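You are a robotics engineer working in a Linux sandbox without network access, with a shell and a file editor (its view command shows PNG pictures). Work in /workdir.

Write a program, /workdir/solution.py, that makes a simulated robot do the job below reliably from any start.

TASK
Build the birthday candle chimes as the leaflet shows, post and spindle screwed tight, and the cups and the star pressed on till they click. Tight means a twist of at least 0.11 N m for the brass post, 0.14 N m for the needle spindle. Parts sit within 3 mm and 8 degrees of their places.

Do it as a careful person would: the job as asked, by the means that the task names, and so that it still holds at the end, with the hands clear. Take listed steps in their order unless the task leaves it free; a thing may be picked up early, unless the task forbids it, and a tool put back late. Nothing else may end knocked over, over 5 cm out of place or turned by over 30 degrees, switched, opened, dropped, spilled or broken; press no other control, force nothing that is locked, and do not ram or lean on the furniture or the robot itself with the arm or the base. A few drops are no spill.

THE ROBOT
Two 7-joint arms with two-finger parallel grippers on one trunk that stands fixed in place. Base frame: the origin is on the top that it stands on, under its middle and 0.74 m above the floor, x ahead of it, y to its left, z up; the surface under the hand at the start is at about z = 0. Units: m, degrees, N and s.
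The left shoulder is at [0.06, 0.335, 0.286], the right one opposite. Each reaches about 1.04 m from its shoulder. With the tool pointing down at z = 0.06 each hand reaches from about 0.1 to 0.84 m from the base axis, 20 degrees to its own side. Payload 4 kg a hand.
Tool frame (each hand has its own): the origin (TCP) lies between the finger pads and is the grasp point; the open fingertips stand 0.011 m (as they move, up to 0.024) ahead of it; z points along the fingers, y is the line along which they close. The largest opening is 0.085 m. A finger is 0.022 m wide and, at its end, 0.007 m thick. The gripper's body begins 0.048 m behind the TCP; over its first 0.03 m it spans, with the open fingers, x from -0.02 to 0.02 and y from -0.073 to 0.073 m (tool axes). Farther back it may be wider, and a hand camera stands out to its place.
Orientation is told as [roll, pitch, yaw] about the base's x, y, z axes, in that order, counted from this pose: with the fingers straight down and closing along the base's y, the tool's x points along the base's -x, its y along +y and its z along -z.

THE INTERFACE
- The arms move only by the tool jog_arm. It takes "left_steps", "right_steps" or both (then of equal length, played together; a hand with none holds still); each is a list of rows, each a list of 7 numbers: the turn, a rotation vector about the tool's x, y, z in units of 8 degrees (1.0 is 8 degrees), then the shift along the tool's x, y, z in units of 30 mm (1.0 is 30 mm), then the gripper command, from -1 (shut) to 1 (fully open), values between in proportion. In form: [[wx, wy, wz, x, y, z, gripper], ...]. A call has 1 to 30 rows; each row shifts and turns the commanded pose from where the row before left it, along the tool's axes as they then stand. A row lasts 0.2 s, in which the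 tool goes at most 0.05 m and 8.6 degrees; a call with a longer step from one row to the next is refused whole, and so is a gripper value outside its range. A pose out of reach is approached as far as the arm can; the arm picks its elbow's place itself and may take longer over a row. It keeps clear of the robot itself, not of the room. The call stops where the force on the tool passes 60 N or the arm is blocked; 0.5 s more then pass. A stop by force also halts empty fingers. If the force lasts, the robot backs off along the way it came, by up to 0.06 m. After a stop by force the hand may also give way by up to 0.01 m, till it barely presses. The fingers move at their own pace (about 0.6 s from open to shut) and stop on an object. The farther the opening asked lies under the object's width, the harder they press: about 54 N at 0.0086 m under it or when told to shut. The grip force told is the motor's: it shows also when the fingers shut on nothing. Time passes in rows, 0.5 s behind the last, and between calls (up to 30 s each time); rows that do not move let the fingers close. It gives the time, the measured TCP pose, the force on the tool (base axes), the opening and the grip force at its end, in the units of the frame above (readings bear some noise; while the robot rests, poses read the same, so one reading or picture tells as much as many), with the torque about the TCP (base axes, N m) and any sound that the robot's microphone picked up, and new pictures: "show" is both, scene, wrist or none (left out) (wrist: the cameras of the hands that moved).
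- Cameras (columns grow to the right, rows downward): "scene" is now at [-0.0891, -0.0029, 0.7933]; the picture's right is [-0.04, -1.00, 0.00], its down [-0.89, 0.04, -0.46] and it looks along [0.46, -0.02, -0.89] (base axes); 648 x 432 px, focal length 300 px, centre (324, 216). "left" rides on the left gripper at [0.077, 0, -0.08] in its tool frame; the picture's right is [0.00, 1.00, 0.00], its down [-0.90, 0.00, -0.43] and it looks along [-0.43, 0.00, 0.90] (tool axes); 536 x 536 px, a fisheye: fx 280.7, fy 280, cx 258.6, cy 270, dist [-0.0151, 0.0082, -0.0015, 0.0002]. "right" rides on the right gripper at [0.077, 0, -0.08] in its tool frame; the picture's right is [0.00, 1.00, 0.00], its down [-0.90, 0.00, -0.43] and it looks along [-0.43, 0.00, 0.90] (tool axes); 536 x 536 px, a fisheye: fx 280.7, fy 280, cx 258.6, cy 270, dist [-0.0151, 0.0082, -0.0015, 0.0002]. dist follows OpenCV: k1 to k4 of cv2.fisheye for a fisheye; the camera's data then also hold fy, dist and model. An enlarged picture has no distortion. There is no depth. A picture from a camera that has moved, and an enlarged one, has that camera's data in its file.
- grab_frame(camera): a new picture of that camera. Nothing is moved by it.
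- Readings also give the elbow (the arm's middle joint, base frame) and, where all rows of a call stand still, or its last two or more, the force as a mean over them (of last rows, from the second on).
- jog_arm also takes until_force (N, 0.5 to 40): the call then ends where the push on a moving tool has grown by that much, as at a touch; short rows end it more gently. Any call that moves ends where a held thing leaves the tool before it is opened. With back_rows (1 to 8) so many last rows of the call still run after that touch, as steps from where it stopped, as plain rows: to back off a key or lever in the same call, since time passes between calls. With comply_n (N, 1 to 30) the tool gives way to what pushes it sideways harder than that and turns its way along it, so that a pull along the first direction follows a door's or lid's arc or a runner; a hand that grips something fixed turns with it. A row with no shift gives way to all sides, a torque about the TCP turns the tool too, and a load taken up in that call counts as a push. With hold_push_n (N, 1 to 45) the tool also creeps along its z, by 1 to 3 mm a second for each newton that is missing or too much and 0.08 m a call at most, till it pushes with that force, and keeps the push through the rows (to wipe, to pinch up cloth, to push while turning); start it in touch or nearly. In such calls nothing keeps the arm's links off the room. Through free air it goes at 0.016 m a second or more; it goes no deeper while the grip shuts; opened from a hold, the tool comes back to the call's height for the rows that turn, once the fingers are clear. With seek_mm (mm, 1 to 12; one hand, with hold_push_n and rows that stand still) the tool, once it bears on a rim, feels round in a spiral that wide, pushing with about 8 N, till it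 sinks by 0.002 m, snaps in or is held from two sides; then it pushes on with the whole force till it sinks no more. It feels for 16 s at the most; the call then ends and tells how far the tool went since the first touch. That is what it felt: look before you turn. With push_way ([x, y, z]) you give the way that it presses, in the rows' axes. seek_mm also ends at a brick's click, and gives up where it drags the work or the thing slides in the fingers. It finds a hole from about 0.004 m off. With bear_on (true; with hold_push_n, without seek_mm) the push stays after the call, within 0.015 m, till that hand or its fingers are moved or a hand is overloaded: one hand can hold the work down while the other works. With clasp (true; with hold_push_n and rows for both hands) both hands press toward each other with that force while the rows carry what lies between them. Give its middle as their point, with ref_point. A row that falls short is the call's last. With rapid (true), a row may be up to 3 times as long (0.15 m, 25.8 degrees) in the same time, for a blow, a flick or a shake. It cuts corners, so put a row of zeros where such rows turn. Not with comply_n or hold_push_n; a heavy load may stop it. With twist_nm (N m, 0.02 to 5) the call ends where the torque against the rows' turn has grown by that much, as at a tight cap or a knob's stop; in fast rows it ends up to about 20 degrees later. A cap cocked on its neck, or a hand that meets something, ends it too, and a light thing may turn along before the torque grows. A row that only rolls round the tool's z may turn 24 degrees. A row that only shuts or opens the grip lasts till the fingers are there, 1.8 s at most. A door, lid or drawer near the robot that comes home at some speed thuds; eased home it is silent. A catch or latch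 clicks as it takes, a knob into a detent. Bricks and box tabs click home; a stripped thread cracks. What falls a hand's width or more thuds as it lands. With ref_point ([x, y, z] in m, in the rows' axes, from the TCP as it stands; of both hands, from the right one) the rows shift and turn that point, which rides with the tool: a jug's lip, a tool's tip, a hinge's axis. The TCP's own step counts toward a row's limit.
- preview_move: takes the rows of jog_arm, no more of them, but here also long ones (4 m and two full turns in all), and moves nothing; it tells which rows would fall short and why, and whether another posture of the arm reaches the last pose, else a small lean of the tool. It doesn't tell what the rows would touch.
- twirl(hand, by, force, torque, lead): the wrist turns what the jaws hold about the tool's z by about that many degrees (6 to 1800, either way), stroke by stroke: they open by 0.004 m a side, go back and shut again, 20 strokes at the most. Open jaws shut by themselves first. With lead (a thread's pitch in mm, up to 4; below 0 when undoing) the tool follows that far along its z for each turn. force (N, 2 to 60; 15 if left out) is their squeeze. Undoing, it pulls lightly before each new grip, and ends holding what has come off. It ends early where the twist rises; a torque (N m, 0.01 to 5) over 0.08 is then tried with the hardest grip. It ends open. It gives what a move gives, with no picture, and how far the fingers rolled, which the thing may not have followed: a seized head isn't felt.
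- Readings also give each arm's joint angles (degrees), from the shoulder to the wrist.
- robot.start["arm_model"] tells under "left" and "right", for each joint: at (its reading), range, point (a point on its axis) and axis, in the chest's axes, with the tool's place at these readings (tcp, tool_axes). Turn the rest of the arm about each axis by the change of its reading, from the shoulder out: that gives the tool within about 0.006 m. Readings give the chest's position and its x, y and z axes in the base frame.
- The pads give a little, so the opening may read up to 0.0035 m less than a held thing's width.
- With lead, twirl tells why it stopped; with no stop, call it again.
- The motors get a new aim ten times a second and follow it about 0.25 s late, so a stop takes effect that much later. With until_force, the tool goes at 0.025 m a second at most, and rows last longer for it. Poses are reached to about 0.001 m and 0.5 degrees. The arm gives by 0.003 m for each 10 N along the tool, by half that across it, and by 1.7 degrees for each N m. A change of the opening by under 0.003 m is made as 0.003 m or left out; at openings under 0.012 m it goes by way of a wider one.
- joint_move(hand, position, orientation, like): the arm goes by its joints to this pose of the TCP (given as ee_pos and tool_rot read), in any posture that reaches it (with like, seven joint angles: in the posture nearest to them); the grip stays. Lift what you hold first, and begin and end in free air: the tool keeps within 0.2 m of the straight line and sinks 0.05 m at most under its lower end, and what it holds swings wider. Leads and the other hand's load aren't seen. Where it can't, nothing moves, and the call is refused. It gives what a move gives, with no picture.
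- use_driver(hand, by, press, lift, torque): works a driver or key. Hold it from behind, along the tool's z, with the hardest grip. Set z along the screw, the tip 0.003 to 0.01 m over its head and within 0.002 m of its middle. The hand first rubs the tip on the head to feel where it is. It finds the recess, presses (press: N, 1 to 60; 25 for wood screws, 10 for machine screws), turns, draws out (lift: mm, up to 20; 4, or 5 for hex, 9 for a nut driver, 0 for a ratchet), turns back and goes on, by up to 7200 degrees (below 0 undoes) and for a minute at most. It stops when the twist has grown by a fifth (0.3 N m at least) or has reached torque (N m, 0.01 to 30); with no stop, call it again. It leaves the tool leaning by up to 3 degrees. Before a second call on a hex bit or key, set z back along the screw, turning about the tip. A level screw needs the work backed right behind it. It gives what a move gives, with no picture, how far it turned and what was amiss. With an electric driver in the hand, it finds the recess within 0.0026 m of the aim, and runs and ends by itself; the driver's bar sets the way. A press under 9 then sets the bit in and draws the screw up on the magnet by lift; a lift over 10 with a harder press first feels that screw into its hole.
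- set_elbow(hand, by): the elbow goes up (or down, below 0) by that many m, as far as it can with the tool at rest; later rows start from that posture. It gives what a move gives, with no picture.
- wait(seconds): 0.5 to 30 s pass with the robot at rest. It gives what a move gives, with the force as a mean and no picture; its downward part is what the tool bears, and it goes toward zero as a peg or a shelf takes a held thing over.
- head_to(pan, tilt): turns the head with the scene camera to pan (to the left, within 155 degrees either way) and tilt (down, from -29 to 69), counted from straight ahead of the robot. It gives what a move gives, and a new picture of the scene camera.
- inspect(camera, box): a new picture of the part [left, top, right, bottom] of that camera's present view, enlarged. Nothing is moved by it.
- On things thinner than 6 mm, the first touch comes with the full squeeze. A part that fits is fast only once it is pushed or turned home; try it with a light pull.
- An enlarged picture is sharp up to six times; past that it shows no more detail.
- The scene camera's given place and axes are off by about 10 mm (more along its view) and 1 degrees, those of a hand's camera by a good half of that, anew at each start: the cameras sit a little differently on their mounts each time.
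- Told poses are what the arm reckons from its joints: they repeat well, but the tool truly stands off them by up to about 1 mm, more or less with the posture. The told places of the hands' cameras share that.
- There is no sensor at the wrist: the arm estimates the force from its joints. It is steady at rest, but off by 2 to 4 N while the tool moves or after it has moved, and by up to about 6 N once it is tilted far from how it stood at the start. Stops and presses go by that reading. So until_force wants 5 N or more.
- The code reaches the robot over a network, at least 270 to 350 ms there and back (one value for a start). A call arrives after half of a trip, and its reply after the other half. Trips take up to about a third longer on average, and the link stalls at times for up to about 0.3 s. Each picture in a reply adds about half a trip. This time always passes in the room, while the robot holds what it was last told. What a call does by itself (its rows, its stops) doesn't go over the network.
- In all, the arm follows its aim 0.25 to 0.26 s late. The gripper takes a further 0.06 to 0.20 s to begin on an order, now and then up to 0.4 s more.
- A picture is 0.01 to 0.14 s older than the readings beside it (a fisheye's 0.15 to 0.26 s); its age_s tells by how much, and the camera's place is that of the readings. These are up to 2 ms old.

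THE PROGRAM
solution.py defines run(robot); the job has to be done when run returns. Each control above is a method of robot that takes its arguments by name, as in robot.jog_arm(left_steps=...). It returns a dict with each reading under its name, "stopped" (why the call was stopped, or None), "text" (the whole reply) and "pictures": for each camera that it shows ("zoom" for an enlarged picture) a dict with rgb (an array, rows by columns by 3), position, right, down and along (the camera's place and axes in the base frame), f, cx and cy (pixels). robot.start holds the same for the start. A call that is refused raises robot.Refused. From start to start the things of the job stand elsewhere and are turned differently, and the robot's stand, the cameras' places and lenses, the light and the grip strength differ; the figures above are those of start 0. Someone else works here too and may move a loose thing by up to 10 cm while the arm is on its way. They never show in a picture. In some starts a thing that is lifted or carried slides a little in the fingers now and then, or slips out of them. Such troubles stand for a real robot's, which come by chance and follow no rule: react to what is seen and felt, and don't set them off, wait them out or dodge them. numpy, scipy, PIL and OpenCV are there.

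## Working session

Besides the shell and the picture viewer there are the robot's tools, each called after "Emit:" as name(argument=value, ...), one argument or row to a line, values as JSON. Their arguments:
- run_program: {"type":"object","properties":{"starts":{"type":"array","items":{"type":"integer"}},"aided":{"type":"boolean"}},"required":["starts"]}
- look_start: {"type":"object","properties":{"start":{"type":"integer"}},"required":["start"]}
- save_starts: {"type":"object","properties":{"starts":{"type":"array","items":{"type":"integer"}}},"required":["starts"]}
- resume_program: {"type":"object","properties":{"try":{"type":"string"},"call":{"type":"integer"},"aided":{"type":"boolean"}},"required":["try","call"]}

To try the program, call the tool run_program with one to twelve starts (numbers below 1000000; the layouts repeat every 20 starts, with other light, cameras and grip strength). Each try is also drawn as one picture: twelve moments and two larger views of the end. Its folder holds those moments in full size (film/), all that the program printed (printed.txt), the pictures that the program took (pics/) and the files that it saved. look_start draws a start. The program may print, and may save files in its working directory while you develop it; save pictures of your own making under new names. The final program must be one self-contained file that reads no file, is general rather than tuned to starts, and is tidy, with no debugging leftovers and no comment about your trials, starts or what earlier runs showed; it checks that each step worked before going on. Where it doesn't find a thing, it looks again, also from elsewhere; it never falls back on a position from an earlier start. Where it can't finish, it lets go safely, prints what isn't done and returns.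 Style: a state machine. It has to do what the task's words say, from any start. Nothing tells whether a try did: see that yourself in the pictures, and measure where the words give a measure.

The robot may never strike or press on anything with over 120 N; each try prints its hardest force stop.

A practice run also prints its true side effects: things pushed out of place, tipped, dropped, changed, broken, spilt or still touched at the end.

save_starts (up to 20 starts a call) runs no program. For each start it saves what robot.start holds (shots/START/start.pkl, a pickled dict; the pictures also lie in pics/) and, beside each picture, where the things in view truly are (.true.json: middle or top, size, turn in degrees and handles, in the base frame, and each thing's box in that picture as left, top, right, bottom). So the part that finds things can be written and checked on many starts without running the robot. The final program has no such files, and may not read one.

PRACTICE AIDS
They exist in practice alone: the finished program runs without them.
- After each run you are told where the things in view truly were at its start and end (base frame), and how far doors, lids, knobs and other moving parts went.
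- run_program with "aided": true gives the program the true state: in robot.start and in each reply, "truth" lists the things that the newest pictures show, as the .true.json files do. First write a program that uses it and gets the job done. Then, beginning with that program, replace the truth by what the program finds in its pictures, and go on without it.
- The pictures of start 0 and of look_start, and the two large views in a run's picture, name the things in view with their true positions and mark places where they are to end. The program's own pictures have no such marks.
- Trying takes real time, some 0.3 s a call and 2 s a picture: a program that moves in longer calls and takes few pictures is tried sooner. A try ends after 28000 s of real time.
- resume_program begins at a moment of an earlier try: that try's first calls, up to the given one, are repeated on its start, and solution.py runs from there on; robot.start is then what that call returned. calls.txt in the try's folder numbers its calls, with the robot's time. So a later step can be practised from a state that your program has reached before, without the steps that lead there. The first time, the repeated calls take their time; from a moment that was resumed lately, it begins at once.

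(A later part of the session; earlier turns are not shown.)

```bash
cd /workdir; cat dev/src/f_search.py dev/src/g_hand.py
```

```text
def tints_of(rgb):
    """For each of the parts' colours, how well each pixel has it, from 0 to 1."""
    red, green, blue = np.log(cv2.GaussianBlur(rgb, (0, 0), 0.8).astype(np.float32) + 2).transpose(2, 0, 1)
    green, blue, lit = green - red, blue - green, red > 3
    yellow = green - blue / 2.2
    wood = np.median(yellow[lit & (blue < -0.4)]) if (lit & (blue < -0.4)).any() else 0
    margins = [(yellow - wood - 0.08) / 0.08, np.minimum(-0.66 - green, green - blue + 0.1) / 0.12,
               np.minimum(-0.72 - green, blue - green) / 0.12, np.minimum((blue + 0.45) / 0.3, (0.08 - blue) / 0.1),
               (blue - 0.02) / 0.08]
    return np.clip(0.5 + np.array(margins), 0, 1) * lit


def edge_maps(view):
    """For each of eight directions, how clear an edge lies at or beside each pixel, from 0 to 1."""
    maps = []
    for nx, ny in ring(1, np.arange(8) * 22.5).astype(np.float32):
        strength = edge_strength(view.gradient(1.0), nx, ny)
        step = np.array([round(ny), round(nx)])
        crest = (strength >= np.roll(strength, step, (0, 1))) & (strength >= np.roll(strength, -step, (0, 1)))
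        clear = crest * strength ** 2 / (strength ** 2 + 1)
        maps.append(np.maximum(cv2.dilate(clear, np.ones((3, 3))), 0.5 * cv2.dilate(clear, np.ones((5, 5)))))
    return np.array(maps)


def resting(kind, turn, level):
    """The pose of a part so turned, with its middle over the origin and its lowest point at the level."""
    middle = turn @ kind.shape.middle
    return frame([-middle[0], -middle[1], level - (kind.shape.points @ turn[2]).min()], turn)


@functools.cache
def template(shape, way):
    """Sixty of the edge points that are seen from afar along this way, and their directions."""
    way = unit(np.array(way))
    points, ways = shape.edges(shape.middle + 0.35 * way, shape.radius / 20)
    length = np.cumsum(norm(np.cross(ways, way), axis=1))
    chosen = np.searchsorted(length, (np.arange(60) + 0.5) / 60 * length[-1])
    return points[chosen], ways[chosen]


def match(kind, pose, view, maps, tile):
    """Slides a resting part over a straight-down view's edge maps. Yields the scores and poses at the peaks."""
    margin = (maps.shape[1] - view.size[1]) // 2
    windows = np.lib.stride_tricks.sliding_window_view(maps, (tile, tile), (1, 2))
    height = np.median(apply(pose, kind.shape.points)[:, 2])

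    def placed(pixel):
        return frame(view.on_level(np.array([pixel]), height)[0] * [1, 1, 0]) @ pose

    for corner in itertools.product(*(range(0, size, tile) for size in view.size)):
        centred = placed(np.add(corner, tile // 2))
        way = unit((view.eye - apply(centred, kind.shape.middle)) @ pose[:3, :3])
        points, ways = template(kind.shape, tuple(np.round(7 * way)))
        pixels, ahead = view.project(apply(centred, [points, points + MM * ways]))
        directions = np.round(heading((ahead - pixels).T) / 22.5 + 4).astype(int) % 8
        columns, rows = np.clip(pixels + 0.5 + margin - tile // 2, 0, np.array(windows.shape[2:0:-1]) - 1).astype(int).T
        scores = windows[directions, rows, columns].sum(0, dtype=np.uint16)
        least = 0.35 * 255 * len(points)
        if scores.max() > least:
            peaks = (scores > least) & (scores == cv2.dilate(scores, np.ones((9, 9))))
            for row, column in np.argwhere(peaks):
                yield scores[row, column] / 255 / len(points), placed(np.add(corner, (column, row)))


class Sight:
    """The pictures taken from one place, of the table about a spot."""

    def __init__(self, views, spot, span):
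        self.views = views
        self.overhead = functools.cache(lambda pixel: from_above(views, spot[:2] - span, spot[:2] + span, pixel))
        self.edges = functools.cache(lambda pixel: edge_maps(self.overhead(pixel)))
        self.tints = functools.cache(lambda pixel: tints_of(self.overhead(pixel).rgb))

    def cards(self, pixel):
        """The outlines, in pixels, of the leaflets that stand behind the work."""
        view = self.overhead(pixel)
        white = np.uint8(self.tints(pixel)[WHITE] > 0.95)
        white[max(0, int(view.project([0.46, 0, 0])[1])):] = 0
        for step, size in (cv2.MORPH_CLOSE, 0.006), (cv2.MORPH_OPEN, 0.018):
            white = cv2.morphologyEx(white, step, np.ones([int(size / pixel) | 1] * 2))
        outlines = cv2.findContours(white, cv2.RETR_EXTERNAL, cv2.CHAIN_APPROX_SIMPLE)[0]
        return [cv2.convexHull(outline)[:, 0] for outline in outlines if cv2.contourArea(outline) * pixel ** 2 > 0.001]

    def card_points(self):
        """Points on the leaflets, which lean back from their lower edges."""
        feet = [self.overhead(0.00125).on_level(outline, 0) for outline in self.cards(0.00125)]
        feet = np.vstack([np.zeros((0, 3)), *(along_lines(foot, np.roll(foot, 1, 0), 0.015)[0] for foot in feet)])
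        return (feet + np.arange(0, 0.26, 0.015)[:, None, None] * [0.6, 0, 1]).reshape(-1, 3)

    def candidates(self, kind, rests, known):
        """Scores and rough poses of what looks like the kind and is none of the known things."""
        pixel = 0.00125 if kind.shape.radius < 0.06 else 0.0025
        view = self.overhead(pixel)
        tint = cv2.dilate(self.tints(pixel)[list(kind.tints)].max(0), np.ones((5, 5)))
        taken = np.zeros(tint.shape, np.uint8)
        cv2.fillPoly(taken, self.cards(pixel), 1)
        for thing in known:
            points = thing.points
            points = points[view.frames(points) & (points[:, 2] > (0.024 if thing.kind in SLABS else -1))]
            taken[tuple(view.project(points).round().astype(int).T[::-1])] = 1
        taken = cv2.dilate(taken, np.ones((5, 5)))
        maps = np.pad(np.uint8(self.edges(pixel) * (55 + 200 * tint) * (1 - 0.8 * taken)), ((0, 0), (150, 150), (150, 150)))
        for rest in rests:
            period = 360 if any(rest) else kind.period
            sway = kind.shape.radius * (1 if kind.period else np.sin(np.radians(rest[1])))
            for yaw in np.linspace(0, period, int(np.radians(period) * sway / (3.5 * pixel)) + 1, endpoint=False):
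                pose = resting(kind, rot("xyz", [*rest, yaw]), 0.006)
                heights = apply(pose, kind.shape.points)[:, 2]
                tile = int(np.clip(1.5 * (view.eye[2] - heights.mean()) / heights.std(), 20, 112))
                yield from match(kind, pose, view, maps, tile)


def discover(kind, count, rests, sights, known):
    """Up to so many things of the kind in the sights, apart from the known ones, each with its views."""
    rough = [(score, pose, sight) for sight in sights for score, pose in sight.candidates(kind, rests, known)]
    rough.sort(key=lambda candidate: -candidate[0])
    spots, fits = [], []
    for score, pose, sight in rough:
        if score < 0.6 * rough[0][0]:
            break
        marks = apply(pose, [kind.shape.middle, kind.shape.middle + 0.02 * Z])
        tried = next((spot for spot in spots if norm(spot[0][1][0] - marks[0]) < 0.02), [])
        if not tried and len(spots) < count + 3:
            spots.append(tried)
        elif len(tried) in (0, 3) or any(s is sight and norm(marks - m, axis=1).max() < 0.007 for s, m in tried):
            continue
        tried.append((sight, marks))
        views = [view for view in sight.views if view.frames(marks).any()] or sight.views
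        found = fit(kind.shape, pose, known_to([5, 5, 10], [12, 12, 8], lever=marks[0] - pose[:3, 3]), views)
        fits.append((score + found.score, Thing(kind, found.pose), views))
    things = []
    for score, thing, views in sorted(fits, key=lambda found: -found[0]):
        if score > 1.1 and all(norm(thing.middle[:2] - other.middle[:2]) > 0.02 for other, _ in things):
            things.append((thing, views))
    return things[:count]


def nearest_rest(kind, pose):
    """The pose tipped about the part's middle into the nearest way in which it can lie flat."""
    spins = rot("z", np.arange(0, 360, kind.period or 2)[:, None])
    ups = (rot("xy", kind.rests)[:, 2] @ spins).reshape(-1, 3) @ pose[:3, :3].T
    middle = frame(kind.shape.middle)
    return tipped(pose @ middle, ups[ups[:, 2].argmax()], Z) @ inv(middle)


def grounded(kind, pose, eye, level):
    """The pose moved along the line of sight till the part touches the level, and the lever to where it does."""
    for _ in range(3):
        points = apply(pose, kind.shape.points)
        heights = points[:, 2] - level(points)
        lever = points[heights.argmin()] - pose[:3, 3]
        way = apply(pose, kind.shape.middle) - eye
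        pose = frame(-way / way[2] * heights.min()) @ pose
    return pose, lever


def locate(kind, guess, views, others):
    """Fits a loose part. One picture tells its distance badly, so the ways in which it may rest are tried."""
    def refined(start, level, shift, turn):
        pose, lever = grounded(kind, start, views[-1].eye, level)
        return fit(kind.shape, pose, known_to(shift, turn, lever=lever), views, others, 2 * MM)

    top = functools.partial(ground, others)
    free = fit(kind.shape, guess, known_to([4, 4, 6], 8, lever=guess[:3, :3] @ kind.shape.middle), views, others)
    options = [(-0.16, free), (0, refined(free.pose, top, [2, 2, 0.5], 3))]
    flat = nearest_rest(kind, free.pose)
    if apart(flat, free.pose)[1] < 35:
        options.append((0.06, refined(flat, top, [2, 2, 0.1], [0.3, 0.3, 4])))
        if kind.holder and angle(flat[:3, 2], Z) < 1:
            options.append((0.1, refined(flat, lambda _: kind.holder * MM, [2, 2, 0.1], [0.5, 0.5, 4])))
    return max(options, key=lambda option: option[0] + option[1].score)[1]


def holders(kind, parts, sights, others):
    """The board under the bracket or the rack under the candles, which lie one way round or the other."""
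    if kind is BRACKET and parts:
        holder, spot, way = BOARD, parts[0].pose[:3, 3], parts[0].pose[:3, 0]
    elif kind is CANDLE and len(parts) > 1:
        a, b = max(itertools.combinations([part.middle for part in parts], 2), key=lambda pair: norm(pair[0] - pair[1]))
        holder, spot, way = RACK, (a + b) / 2, b - a
    else:
        return []
    views = [view for sight in sights for view in sight.views]
    guesses = [frame(spot * [1, 1, 0], rot("z", heading(way) + turn)) for turn in (0, 180)]
    prior = known_to([4, 4, 0.1], [0.05, 0.05, 2])
    fits = [fit(holder.shape, guess, prior, views, others, 8 * MM) for guess in guesses]
    return [Thing(holder, max(fits, key=lambda found: found.score).pose)]


# The hands

ROOM = 9  # how many mm wider than a part the fingers open
NEAR = 35  # how many mm short of a part the hand stops for a last look


class Trouble(Exception):
    """Something did not go as planned."""


def fingertip(opening):
    """How many mm the fingertips stand ahead of the TCP."""
    return np.interp(opening, [21, 38, 60, 85], [23.5, 22.7, 19.1, 10.9])


class Hand:
    """Boxes in the tool's frame that hold the hand between two openings, its load and all that is behind them.

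    A box is given by its least and greatest x, its least and greatest y to either side, and its front.
    """

    def __init__(self, closed, opened, load=None):
        inner, outer, tip = closed / 2, opened / 2, fingertip(closed)
        boxes = [(-11, 11, inner, outer + 7.5, tip), (-7.5, 7.5, inner, outer + 14, tip - 6.5),
                 (-14, 14, inner, outer + 32, tip - 38), (-22, 22, -77, 77, -46),
                 (-58, 102, -20, 20, -78), (-42, 42, -42, 42, -95), (-47, 82, -52, 52, -126)]
        self.boxes = np.array(boxes, np.float32) * MM
        if load is not None:
            (left, _, _), (right, side, front) = load.min(0), np.maximum(load, load * [1, -1, 1]).max(0)
            self.boxes = np.vstack([self.boxes, np.float32([left, right, -side, side, front])])
        self.corners = np.array([(x, side * y, box[4]) for box in self.boxes
                                 for x in box[:2] for y in box[2:4] for side in (1, -1)])

    def corners_at(self, tools):
        return self.corners @ np.swapaxes(tools[..., :3, :3], -1, -2) + tools[..., None, :3, 3]

    def gaps(self, tools, points):
        """For each pose of the tool, how far the nearest of the points lies outside the boxes."""
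        gaps, points = [], np.float32(points.T)
        for some in np.array_split(np.float32(tools), len(tools) // 20 + 1):
            x, y, z = np.moveaxis(np.swapaxes(some[:, :3, :3], 1, 2) @ (points - some[:, :3, 3:]), 1, 0)
            y = np.abs(y)
            outside = (functools.reduce(np.maximum, (x0 - x, x - x1, y0 - y, y - y1, z - front))
                       for x0, x1, y0, y1, front in self.boxes)
            gaps.append(np.maximum(functools.reduce(np.minimum, outside), -0.37 - z).min(1, initial=1))
        return np.concatenate(gaps)

    def hides(self, points, eye):
        hidden = np.zeros(len(points), bool)
        for (x0, x1, y0, y1, front), side in itertools.product(self.boxes[:4], (1, -1)):
            near, far, _ = through_box(points, eye, np.array([x0 - MM, side * (y0 - MM / 2), -0.08]),
                                       np.array([x1 + MM, side * (y1 + MM), front + MM]))
            hidden |= far > near
        return hidden


def crowding(margin):
    """No cost from a margin of 1 upward, and an endless one where there is no margin."""
    return np.where(margin > 0, 2 * (1 - np.minimum(margin, 1)) ** 2, np.inf)


def lean_and_yaw(tool):
    lean = swing(-Z, tool[:3, 2])
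    return lean, heading(Rotation.from_rotvec(-lean).apply(-tool[:3, 0]))


def stepped(start, end, shift, turn):
    """Poses on the straight way to the end, at most so many mm and degrees apart."""
    twist, (far, round_) = between(start, end), apart(start, end)
    count = max(1, math.ceil(far / shift), math.ceil(round_ / turn))
    return [nudge(start, twist * k / count) for k in range(1, count + 1)]


class Arm:
    UPPER, FORE, HAND = 0.421, 0.3145, 0.3095
    CRUISE = 0.125

    def __init__(self, robot, side):
        self.robot, self.side, self.sign = robot, side, 1 if side == "left" else -1
        self.shoulder = np.array([0.06, 0.335 * self.sign, 0.286])
        self.home = frame([0.3, 0.55 * self.sign, 0.34]) @ turned("z", 180) @ DOWN
        self.opening, self.load, self.held, self.snapped, self.calibrated = 85, None, None, False, False
        self.note(robot.start)
        self.lens = robot.start["pictures"][side]
        axes = Rotation.from_matrix(np.transpose([self.lens[axis] for axis in ("right", "down", "along")]))
        self.camera = inv(self.pose) @ frame(self.lens["position"], axes.as_matrix())

    def note(self, reply):
        """Takes in a reply's readings."""
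        def reading(name):
            return np.array(reply[f"{self.side}_{name}"], float)

        self.pose = frame(reading("ee_pos"), rot("xyz", reading("tool_rot"))) @ DOWN
        self.width, self.squeeze = reading("width") / MM, reading("finger_force")
        self.force, self.torque = reading("contact_force"), reading("ft_torque")
        self.roll = self.sign * reading("joint angles")[6]
        self.snapped |= bool(re.search(r"heard:.*(snap|click)", reply.get("text", "")))
        if self.load:
            self.load.pose = self.pose @ self.held
            if self.squeeze < 4 or self.width < self.opening + 0.5:
                lost, self.load = self.load, None
                raise Trouble(f"the {lost.kind.name} has left the fingers")

    def close_on(self, grip):
        self.open_to(grip.width - grip.squeeze)
        if self.squeeze < 5 or abs(self.width - grip.width) > 3:
            raise Trouble(f"the fingers closed to {self.width:.0f} mm instead of {grip.width:.0f} mm")

    def take(self, part, grasp):
        """Counts the part as held. Closing has centred it between the fingers."""
        self.load, self.held = part, inv(grasp)
        self.held[[0, 2], 3] += (inv(self.pose) @ part.pose @ grasp)[[0, 2], 3]

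    @property
    def hand(self):
        return Hand(self.width, self.width, apply(self.held, self.load.kind.shape.points) if self.load else None)

    # Moving

    def row(self, turn=(0, 0, 0), shift=(0, 0, 0), opening=None):
        grip = (self.opening if opening is None else opening) / 42.5 - 1
        return [float(value) for value in (*np.divide(turn, 8), *np.divide(shift, 30), grip)]

    def rows(self, path, shift, turn):
        poses = [self.pose]
        for end in path:
            poses += stepped(poses[-1], end, shift, turn)
        twists = (between(HERE, inv(a) @ b) for a, b in zip(poses, poses[1:]))
        return [self.row(np.degrees(twist[3:]), twist[:3] / MM) for twist in twists]

    def jog(self, rows, **options):
        """Plays the rows. Tells why they were stopped, if they were."""
        for first in range(0, len(rows), 30):
            reply = self.robot.jog_arm(**{f"{self.side}_steps": rows[first:first + 30]}, **options)
            self.note(reply)
            if reply["stopped"]:
                return reply["stopped"]
        return None

    def move(self, *path, pace=46):
        stopped = self.jog(self.rows(path, pace, 8.3))
        if stopped or max(apart(self.pose, path[-1])) > 5:
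            raise Trouble(f"the {self.side} hand did not get there: {stopped or 'it fell short'}")

    def settle(self, goal):
        """Goes to a goal close by, and once more if it misses by much."""
        self.move(goal, pace=8)
        if norm(between(self.pose, goal)[:2]) > 0.35 * MM:
            self.move(goal)

    def feel(self, *path, pace=1.5, force=6):
        """Goes along the path till the tool touches something. Tells whether it did."""
        return bool(self.jog(self.rows(path, pace, 2), until_force=force))

    def rolls(self, degrees):
        count = math.ceil(abs(degrees) / 23.9)
        return [self.row(turn=(0, 0, degrees / count)) for _ in range(count)]

    def push(self, force, **options):
        """Presses straight down."""
        self.jog([self.row()] * 5, hold_push_n=force, push_way=(-self.pose[2, :3]).tolist(), **options)

    def open_to(self, opening):
        if opening != self.opening:
            self.opening = opening
            self.jog([self.row()])

    def let_go(self, opening):
        self.load = None
        self.open_to(opening)

    def back_off(self):
        self.move(self.pose @ at(0, 0, -NEAR), pace=12)

    def twist_about(self, axis):
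        """The torque on the resting tool about an upright axis through the point."""
        return (self.torque + np.cross(self.pose[:3, 3] - axis, self.force))[2]

    # Finding the way

    def wrist(self, tools):
        return tools[..., :3, 3] - self.HAND * tools[..., :3, 2] - self.shoulder

    def wrist_angles(self, tools):
        """How far the wrist is bent and rolled when the elbow is up."""
        wrist = self.wrist(tools)
        reach, way = norm(wrist, axis=-1, keepdims=True), unit(wrist)
        along = (self.UPPER ** 2 - self.FORE ** 2 + reach ** 2) / (2 * reach)
        forearm = wrist - along * way - unit(Z - way * way[..., 2:]) * np.sqrt(np.maximum(self.UPPER ** 2 - along ** 2, 0))
        hinge = np.cross(tools[..., :3, 2], forearm)
        return angle(forearm, tools[..., :3, 2]), heading([(hinge * tools[..., :3, k]).sum(-1) for k in (1, 0)])

    def strain(self, tools):
        """How awkward each pose of the tool is for the arm; endless where it is out of reach."""
        wrist, (bend, roll) = self.wrist(tools), self.wrist_angles(tools)
        reach = norm(wrist, axis=-1)
        margins = [(reach - 0.25) / 0.06, (0.73 - reach) / 0.07, (112 - bend) / 25, bend / 30, (165 - abs(roll)) / 45,
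                   (norm(wrist[..., :2], axis=-1) - 0.04) / 0.12,
                   (wrist[..., 0] + np.maximum(self.sign * wrist[..., 1] - 0.1, 0)) / 0.15]
        return crowding(np.array(margins)).sum(0)

    def arc(self, start, end):
        """Poses that carry the wrist round the shoulder, turning the way that keeps its roll in range."""
        (lean, yaw), (last_lean, last_yaw) = lean_and_yaw(start), lean_and_yaw(end)
        first, last = (complex(*self.wrist(pose)[:2]) for pose in (start, end))
        arcs = []
        for turn in wrap(last_yaw - yaw) + np.array([0, 360, -360]):
            poses = []
            for share in np.linspace(0, 1, 9):
                leaning = Rotation.from_rotvec(lean + share * (last_lean - lean)).as_matrix()
                pose = frame(turn=leaning @ rot("z", yaw + share * turn)) @ DOWN
                wrist = first * (last / first) ** share
                pose[:3, 3] = self.shoulder + [wrist.real, wrist.imag, 0] + self.HAND * pose[:3, 2]
                pose[2, 3] = start[2, 3] + share * (end[2, 3] - start[2, 3])
                poses.append(pose)
            rolls = np.unwrap(self.wrist_angles(np.array(poses))[1], period=360)
            arcs.append((abs(self.roll + rolls[-1] - rolls[0]) + abs(turn) / 20, poses))
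        return np.array(min(arcs, key=lambda arc: arc[0])[1])

    def way_up(self, tool, obstacles):
        """The pose, or one behind it, from which the hand can rise clear of things."""
        backs = [tool @ at(0, 0, -distance) for distance in (0, 30, 60, 100)]
        for pose in backs:
            column = np.array([raised(pose, height) for height in np.arange(0.01, 0.2, 0.02)])
            if self.hand.gaps(column, obstacles).min() > 0.008 or angle(tool[:3, 2], -Z) < 3:
                return pose
        return backs[-1]

    def way(self, goal, obstacles):
        """Poses that lead up, over the things and down to the goal."""
        start, end, hand = self.way_up(self.pose, obstacles), self.way_up(goal, obstacles), self.hand
        arc = self.arc(start, end)
        arc[:, 2, 3] += np.maximum(self.CRUISE - hand.corners_at(arc)[..., 2].min(1), 0)
        for height in np.arange(0.1, 0.44, 0.02):
            arc[:, 2, 3] = np.maximum(arc[:, 2, 3], height)
            poses = np.array([pose for a, b in zip(arc, arc[1:]) for pose in stepped(a, b, 25, 12)] + [arc[0]])
            if hand.gaps(poses, obstacles[obstacles[:, 2] > 0.09]).min() > 0.015:
                break
        path = [self.pose]
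        for pose in start, *arc, end, goal:
            if max(apart(path[-1], pose)) > 12 or pose is goal:
                path.append(pose)
        return path[1:]

    def reaches(self, *path):
        try:
            preview = self.robot.preview_move(**{f"{self.side}_steps": self.rows(path, 1000, 90)})
        except self.robot.Refused:
            return False
        return "every row is in reach" in preview["text"]

    def unwind(self, obstacles):
        """Brings the arm back into its elbow-up posture, high above the table."""
        high = self.way_up(self.pose, obstacles)
        self.jog(self.rows([high, raised(high, max(0, 0.38 - high[2, 3]))], 46, 8.3))
        place = self.shoulder * [1, 1, 0] + [0.28, 0, 0.4]
        self.note(self.robot.joint_move(hand=self.side, position=place.tolist(), orientation=[0, 0, 180],
                                        like=[0, 20, 0, 90, 0, 70, 0]))

    def travel(self, goals, obstacles):
        """Goes to the first of the goals that it can reach, and tells which that is."""
        for stuck in False, True:
            if stuck and goals:
                self.unwind(obstacles)
            for number, goal in enumerate(goals):
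                path = self.way(goal, obstacles)
                if self.reaches(*path):
                    self.move(*path)
                    return number
        raise Trouble(f"the {self.side} arm finds no way there")

    # Looking

    def vantage(self, spot, distance, slant, yaw, lean=0):
        """The tool's pose from which the camera sees the spot so far off and so many degrees toward the fingers."""
        seen = self.camera[:3, 3] + distance * rot("y", -slant) @ Z
        return frame(spot) @ turned("yz", [-lean, yaw]) @ DOWN @ frame(-seen)

    def look(self, spot, span):
        """An enlarged picture of what lies about the spot."""
        local = apply(inv(self.pose @ self.camera), spot)
        rays = (local[:2] + ring(span / 2 * math.sqrt(2), [45, 135, 225, 315])) / max(local[2], 0.02)
        pixels = unit(rays) * np.arctan(norm(rays, axis=1, keepdims=True)) * self.lens["f"] + (self.lens["cx"], self.lens["cy"])
        size = min(self.lens["rgb"].shape[:2])
        half = int(np.clip(np.abs(pixels - pixels.mean(0)).mean(), size / 12, size / 2))
        column, row = np.clip(pixels.mean(0), half, size - half).astype(int).tolist()
        reply = self.robot.inspect(camera=self.side, box=[column - half, row - half, column + half, row + half])
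        picture = reply["pictures"]["zoom"]
        return View(picture["rgb"], self.pose @ self.camera, picture["f"], (picture["cx"] - 0.5, picture["cy"] - 0.5),
                    [(Hand(self.width, self.width), self.pose)])
```

```bash
cd /workdir; cat dev/src/h_plan.py
```

```text
# Planning grasps

Plan = namedtuple("Plan", "cost arm grip grasp place")
Plan.__doc__ = """How to pick a part up: the tool's pose in the part's frame, and at the seat if it can go there."""
TURNS = np.arange(0, 360, 15)
SLANTS = -30, -15, 0, 15, 30, 45, 52, 60, 68, 75, 90


def grasp(grip, turn, slant, across, depth):
    """The tool's pose in a part's frame.

    The tool is turned about the part's axis and slanted from it. The middle of the gripped
    stretch lies so many mm across the pads and so deep between them.
    """
    return (at(0, 0, (grip.low + grip.high) / 2) @ turned("yz", [slant, turn]) @ DOWN
            @ at(-across, 0, depth - fingertip(grip.width)))


def from_the_top(grip, turn):
    return grasp(grip, turn, 0, 0, (grip.high - grip.low) / 2)


@functools.cache
def grasps(kind, slants):
    """The tool's poses in the part's frame by turn and style, and what each costs for being a poor hold."""
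    grip, points = kind.grip, kind.shape.points
    stretch = np.linspace(grip.low, grip.high, 20)[:, None] * MM * Z
    styles, costs = [], []
    for slant, across, depth in itertools.product(slants, (0, -4, 4, -7, 7, -9, 9), (-1, 0.5, 2, 3, 4.5, 6, 8, 12)):
        style = grasp(grip, 0, slant, across, depth)
        x, _, z = apply(inv(style), stretch).T / MM
        inset = np.minimum(11 - np.abs(x), fingertip(grip.width) - z)
        covered = np.clip(inset / 4, 0, 1).mean() * max(1, (grip.high - grip.low) / 16)
        if covered > 0.3:
            styles.append(style)
            costs.append(2 * max(0, 1 - covered) + (across / 12) ** 2 + 0.3 * (slant < 0))
    tools = np.array([turned("z", turn) for turn in TURNS])[:, None] @ styles
    hand, gaps = Hand(grip.width + 6, grip.width + ROOM), np.full(tools.shape[:2], -1.0)
    for row, turn in enumerate(TURNS):
        if turn in grip.turns:
            own = apply(turned("z", -turn), points)
            own[np.abs(own[:, 1]) < (grip.width / 2 + 0.3) * MM, 1] = 0
            gaps[row] = hand.gaps(np.array(styles), own) if kind.period or not row else gaps[0]
    return tools, costs + crowding((gaps - 0.3 * MM) / (2 * MM))


class Surroundings:
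    """What the hand has to keep clear of."""

    def __init__(self, things, cards):
        self.things = things
        points = np.vstack([np.zeros((0, 3)), *(thing.points for thing in things)])
        self.sides = np.array([points[:, 1].min(initial=0) - 0.02, points[:, 1].max(initial=0) + 0.02])
        self.points = np.vstack([points[points[:, 2] > 2 * MM], cards])
        self.coarse = self.points[np.unique(np.round(self.points / 0.008), axis=0, return_index=True)[1]]

    def near(self, spot):
        """The points that a hand at the spot could meet: all close ones, and fewer of the tall far ones."""
        distances = norm(self.coarse - spot, axis=1)
        far = (distances > 0.05) & (distances < 0.3) & (self.coarse[:, 2] > max(0.026, spot[2] - 0.04))
        return np.vstack([self.points[norm(self.points - spot, axis=1) < 0.055], self.coarse[far]])

    def costs(self, arm, grip, tools, costs=0):
        """What it costs to have the hand on a part at each of the poses; endless where it cannot be.

        Nothing is known of the table beyond the kit's sides, so the hand keeps high there if it can.
        """
        hand, lean = Hand(grip.width, grip.width + ROOM), angle(tools[..., :3, 2], -Z)
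        corners = hand.corners_at(tools)
        beyond = np.maximum(self.sides[0] - corners[..., 1], corners[..., 1] - self.sides[1]) * (corners[..., 2] < 0.14)
        costs = (costs + arm.strain(tools) + np.where(lean < 80, (lean / 50) ** 2, np.inf)
                 + (beyond.max(-1).clip(0) / 0.05) ** 2 + ((0.08 - corners[..., 0].min(-1)).clip(0) / 0.05) ** 2)
        gaps = corners[..., 2].min(-1)
        hopeful = (gaps > 0) & np.isfinite(costs)
        if hopeful.any():
            spot = apply(tools[hopeful][costs[hopeful].argmin()], 0.015 * Z)
            heights = corners[hopeful][..., 2] - ground(self.things, corners[hopeful])
            gaps[hopeful] = np.minimum(heights.min(-1), hand.gaps(tools[hopeful], self.near(spot)))
        return costs + crowding(hopeful * (gaps - 0.7 * MM) / (3.5 * MM))


def best_apart(costs, tools, count):
    """The indices of up to so many cheap poses, no two of them turned nearly alike."""
    costs = costs.copy()
    for _ in range(count):
        best = np.unravel_index(costs.argmin(), costs.shape)
        if np.isfinite(costs[best]):
            yield best
            costs[(tools[..., :3, :3] * tools[best][:3, :3]).sum((-1, -2)) > 1 + 2 * math.cos(math.radians(25))] = np.inf


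def easiest(arm, tools, costs):
    """The few best of the tool's poses. Of two that cost the same, the one with less rolling comes first."""
    return [tools[best] for best in best_apart(costs + abs(arm.wrist_angles(tools)[1] - arm.roll) / 300, tools, 4)]


def spins(kind):
    """Which turns about its axis a part may have in its seat."""
    return TURNS % 90 == 0 if kind.period else TURNS >= 0


def levelled(part):
    """The part's pose. A turned part is taken to lie with its y axis level."""
    axis = part.pose[:3, 2]
    return part.pose if part.kind.period else frame(part.pose[:3, 3], rot("yz", [angle(axis, Z), heading(axis)]))


def plans(arm, part, seat, around):
    """Grasps that suit both where the part lies and its seat."""
    grip, (tools, costs) = part.kind.grip, grasps(part.kind, SLANTS)
    picks, places = levelled(part) @ tools, raised(seat.pose, seat.step.loose * MM) @ tools
    picking = around.costs(arm, grip, picks, costs)
    placing = around.costs(arm, grip, places, np.where(np.isfinite(picking.min(0)), 0, np.inf))
    first, last = arm.wrist_angles(picks)[1], arm.wrist_angles(places)[1]
    both = picking[:, None] + placing + (abs(first - arm.roll)[:, None] + abs(last - first[:, None])) / 400
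    turns = np.arange(len(TURNS))
    both[~spins(part.kind)[turns - turns[:, None]]] = np.inf
    for turn, style in best_apart(both.min(1), picks, 4):
        costs = both[turn, :, style]
        yield Plan(costs.min(), arm, grip, inv(part.pose) @ picks[turn, style], places[costs.argmin(), style])


def pinches(arm, part, around):
    """Grasps from above wherever the pads meet a part from opposite sides. They serve to lay it elsewhere."""
    points, found = part.points, []
    for turn, across, height in itertools.product(TURNS, range(-28, 29, 4), (2.5, 5, 9)):
        tip = frame([*part.middle[:2], points[:, 2].min() + height * MM]) @ turned("z", turn) @ DOWN @ at(across, 0)
        x, y, z = apply(inv(tip), points).T / MM
        met, near = (abs(x) < 8) & (z < -1.5), (abs(x) < 13) & (z < 1)
        if met.any() and 10 < np.ptp(y[near]) < np.ptp(y[met]) + 1:
            low, high = y[met].min(), y[met].max()
            first, second = (np.c_[x, z][met & (abs(y - side) < 0.8)].mean(0) for side in (low, high))
            skew = norm(first - second) / (high - low)
            if skew < 0.25:
                grip, tool = Grip(0, 0, high - low, 4), tip @ at(0, (low + high) / 2, -fingertip(high - low))
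                cost = 4 * skew + (across / 25) ** 2 + ((first + second)[0] / 16) ** 2 + height / 10
                found.append(Plan(around.costs(arm, grip, tool[None], cost)[0], arm, grip, inv(part.pose) @ tool, None))
    if found:
        for best, in best_apart(np.array([plan.cost for plan in found]), np.array([plan.grasp for plan in found]), 4):
            yield found[best]


def lay_downs(arm, part, turn, around):
    """Poses of the tool that put a held part, so turned, down in the open and heading so that it is easy to take up."""
    base = next(thing for thing in around.things if thing.kind is BASE)
    spots = np.mgrid[0.18:0.46:0.03, around.sides[0] + 0.06:base.middle[1] + 0.1:0.03, :1].reshape(3, -1).T
    rims = ground(around.things, spots[:, None] + np.c_[ring(part.kind.shape.radius + 0.02, TURNS), 0 * TURNS])
    spots[:, 2] = rims[:, 0]
    spots = spots[(np.ptp(rims, axis=1) == 0) & (norm(spots - base.middle, axis=1) > 0.11)]
    rooms = [norm((around.coarse - spot)[around.coarse[:, 2] > spot[2] + 2 * MM, :2], axis=1).min(initial=0.1) for spot in spots]
    spots = spots[np.argsort(-np.array(rooms), kind="stable")[:40]]
    yaws = np.array([turned("z", yaw) for yaw in TURNS])
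    lying, grip = resting(part.kind, turn, 0), Grip(0, 0, arm.width, 0)
    again = turned("yz", [angle(turn[:, 2], Z) / 2, heading(turn[:, 2])]) @ DOWN
    tools = np.array([frame(spot) @ yaws @ lying @ inv(arm.held) for spot in spots]).reshape(-1, len(TURNS), 4, 4)
    costs = [around.costs(arm, grip, raised(downs, 4 * MM)) + crowding((room - part.kind.shape.radius) / 0.04)
             + np.minimum(around.costs(arm, grip, frame(spot + 0.035 * Z) @ yaws @ again), 10)
             for spot, downs, room in zip(spots, tools, sorted(rooms, reverse=True))]
    return easiest(arm, tools, np.array(costs)) if costs else []
```

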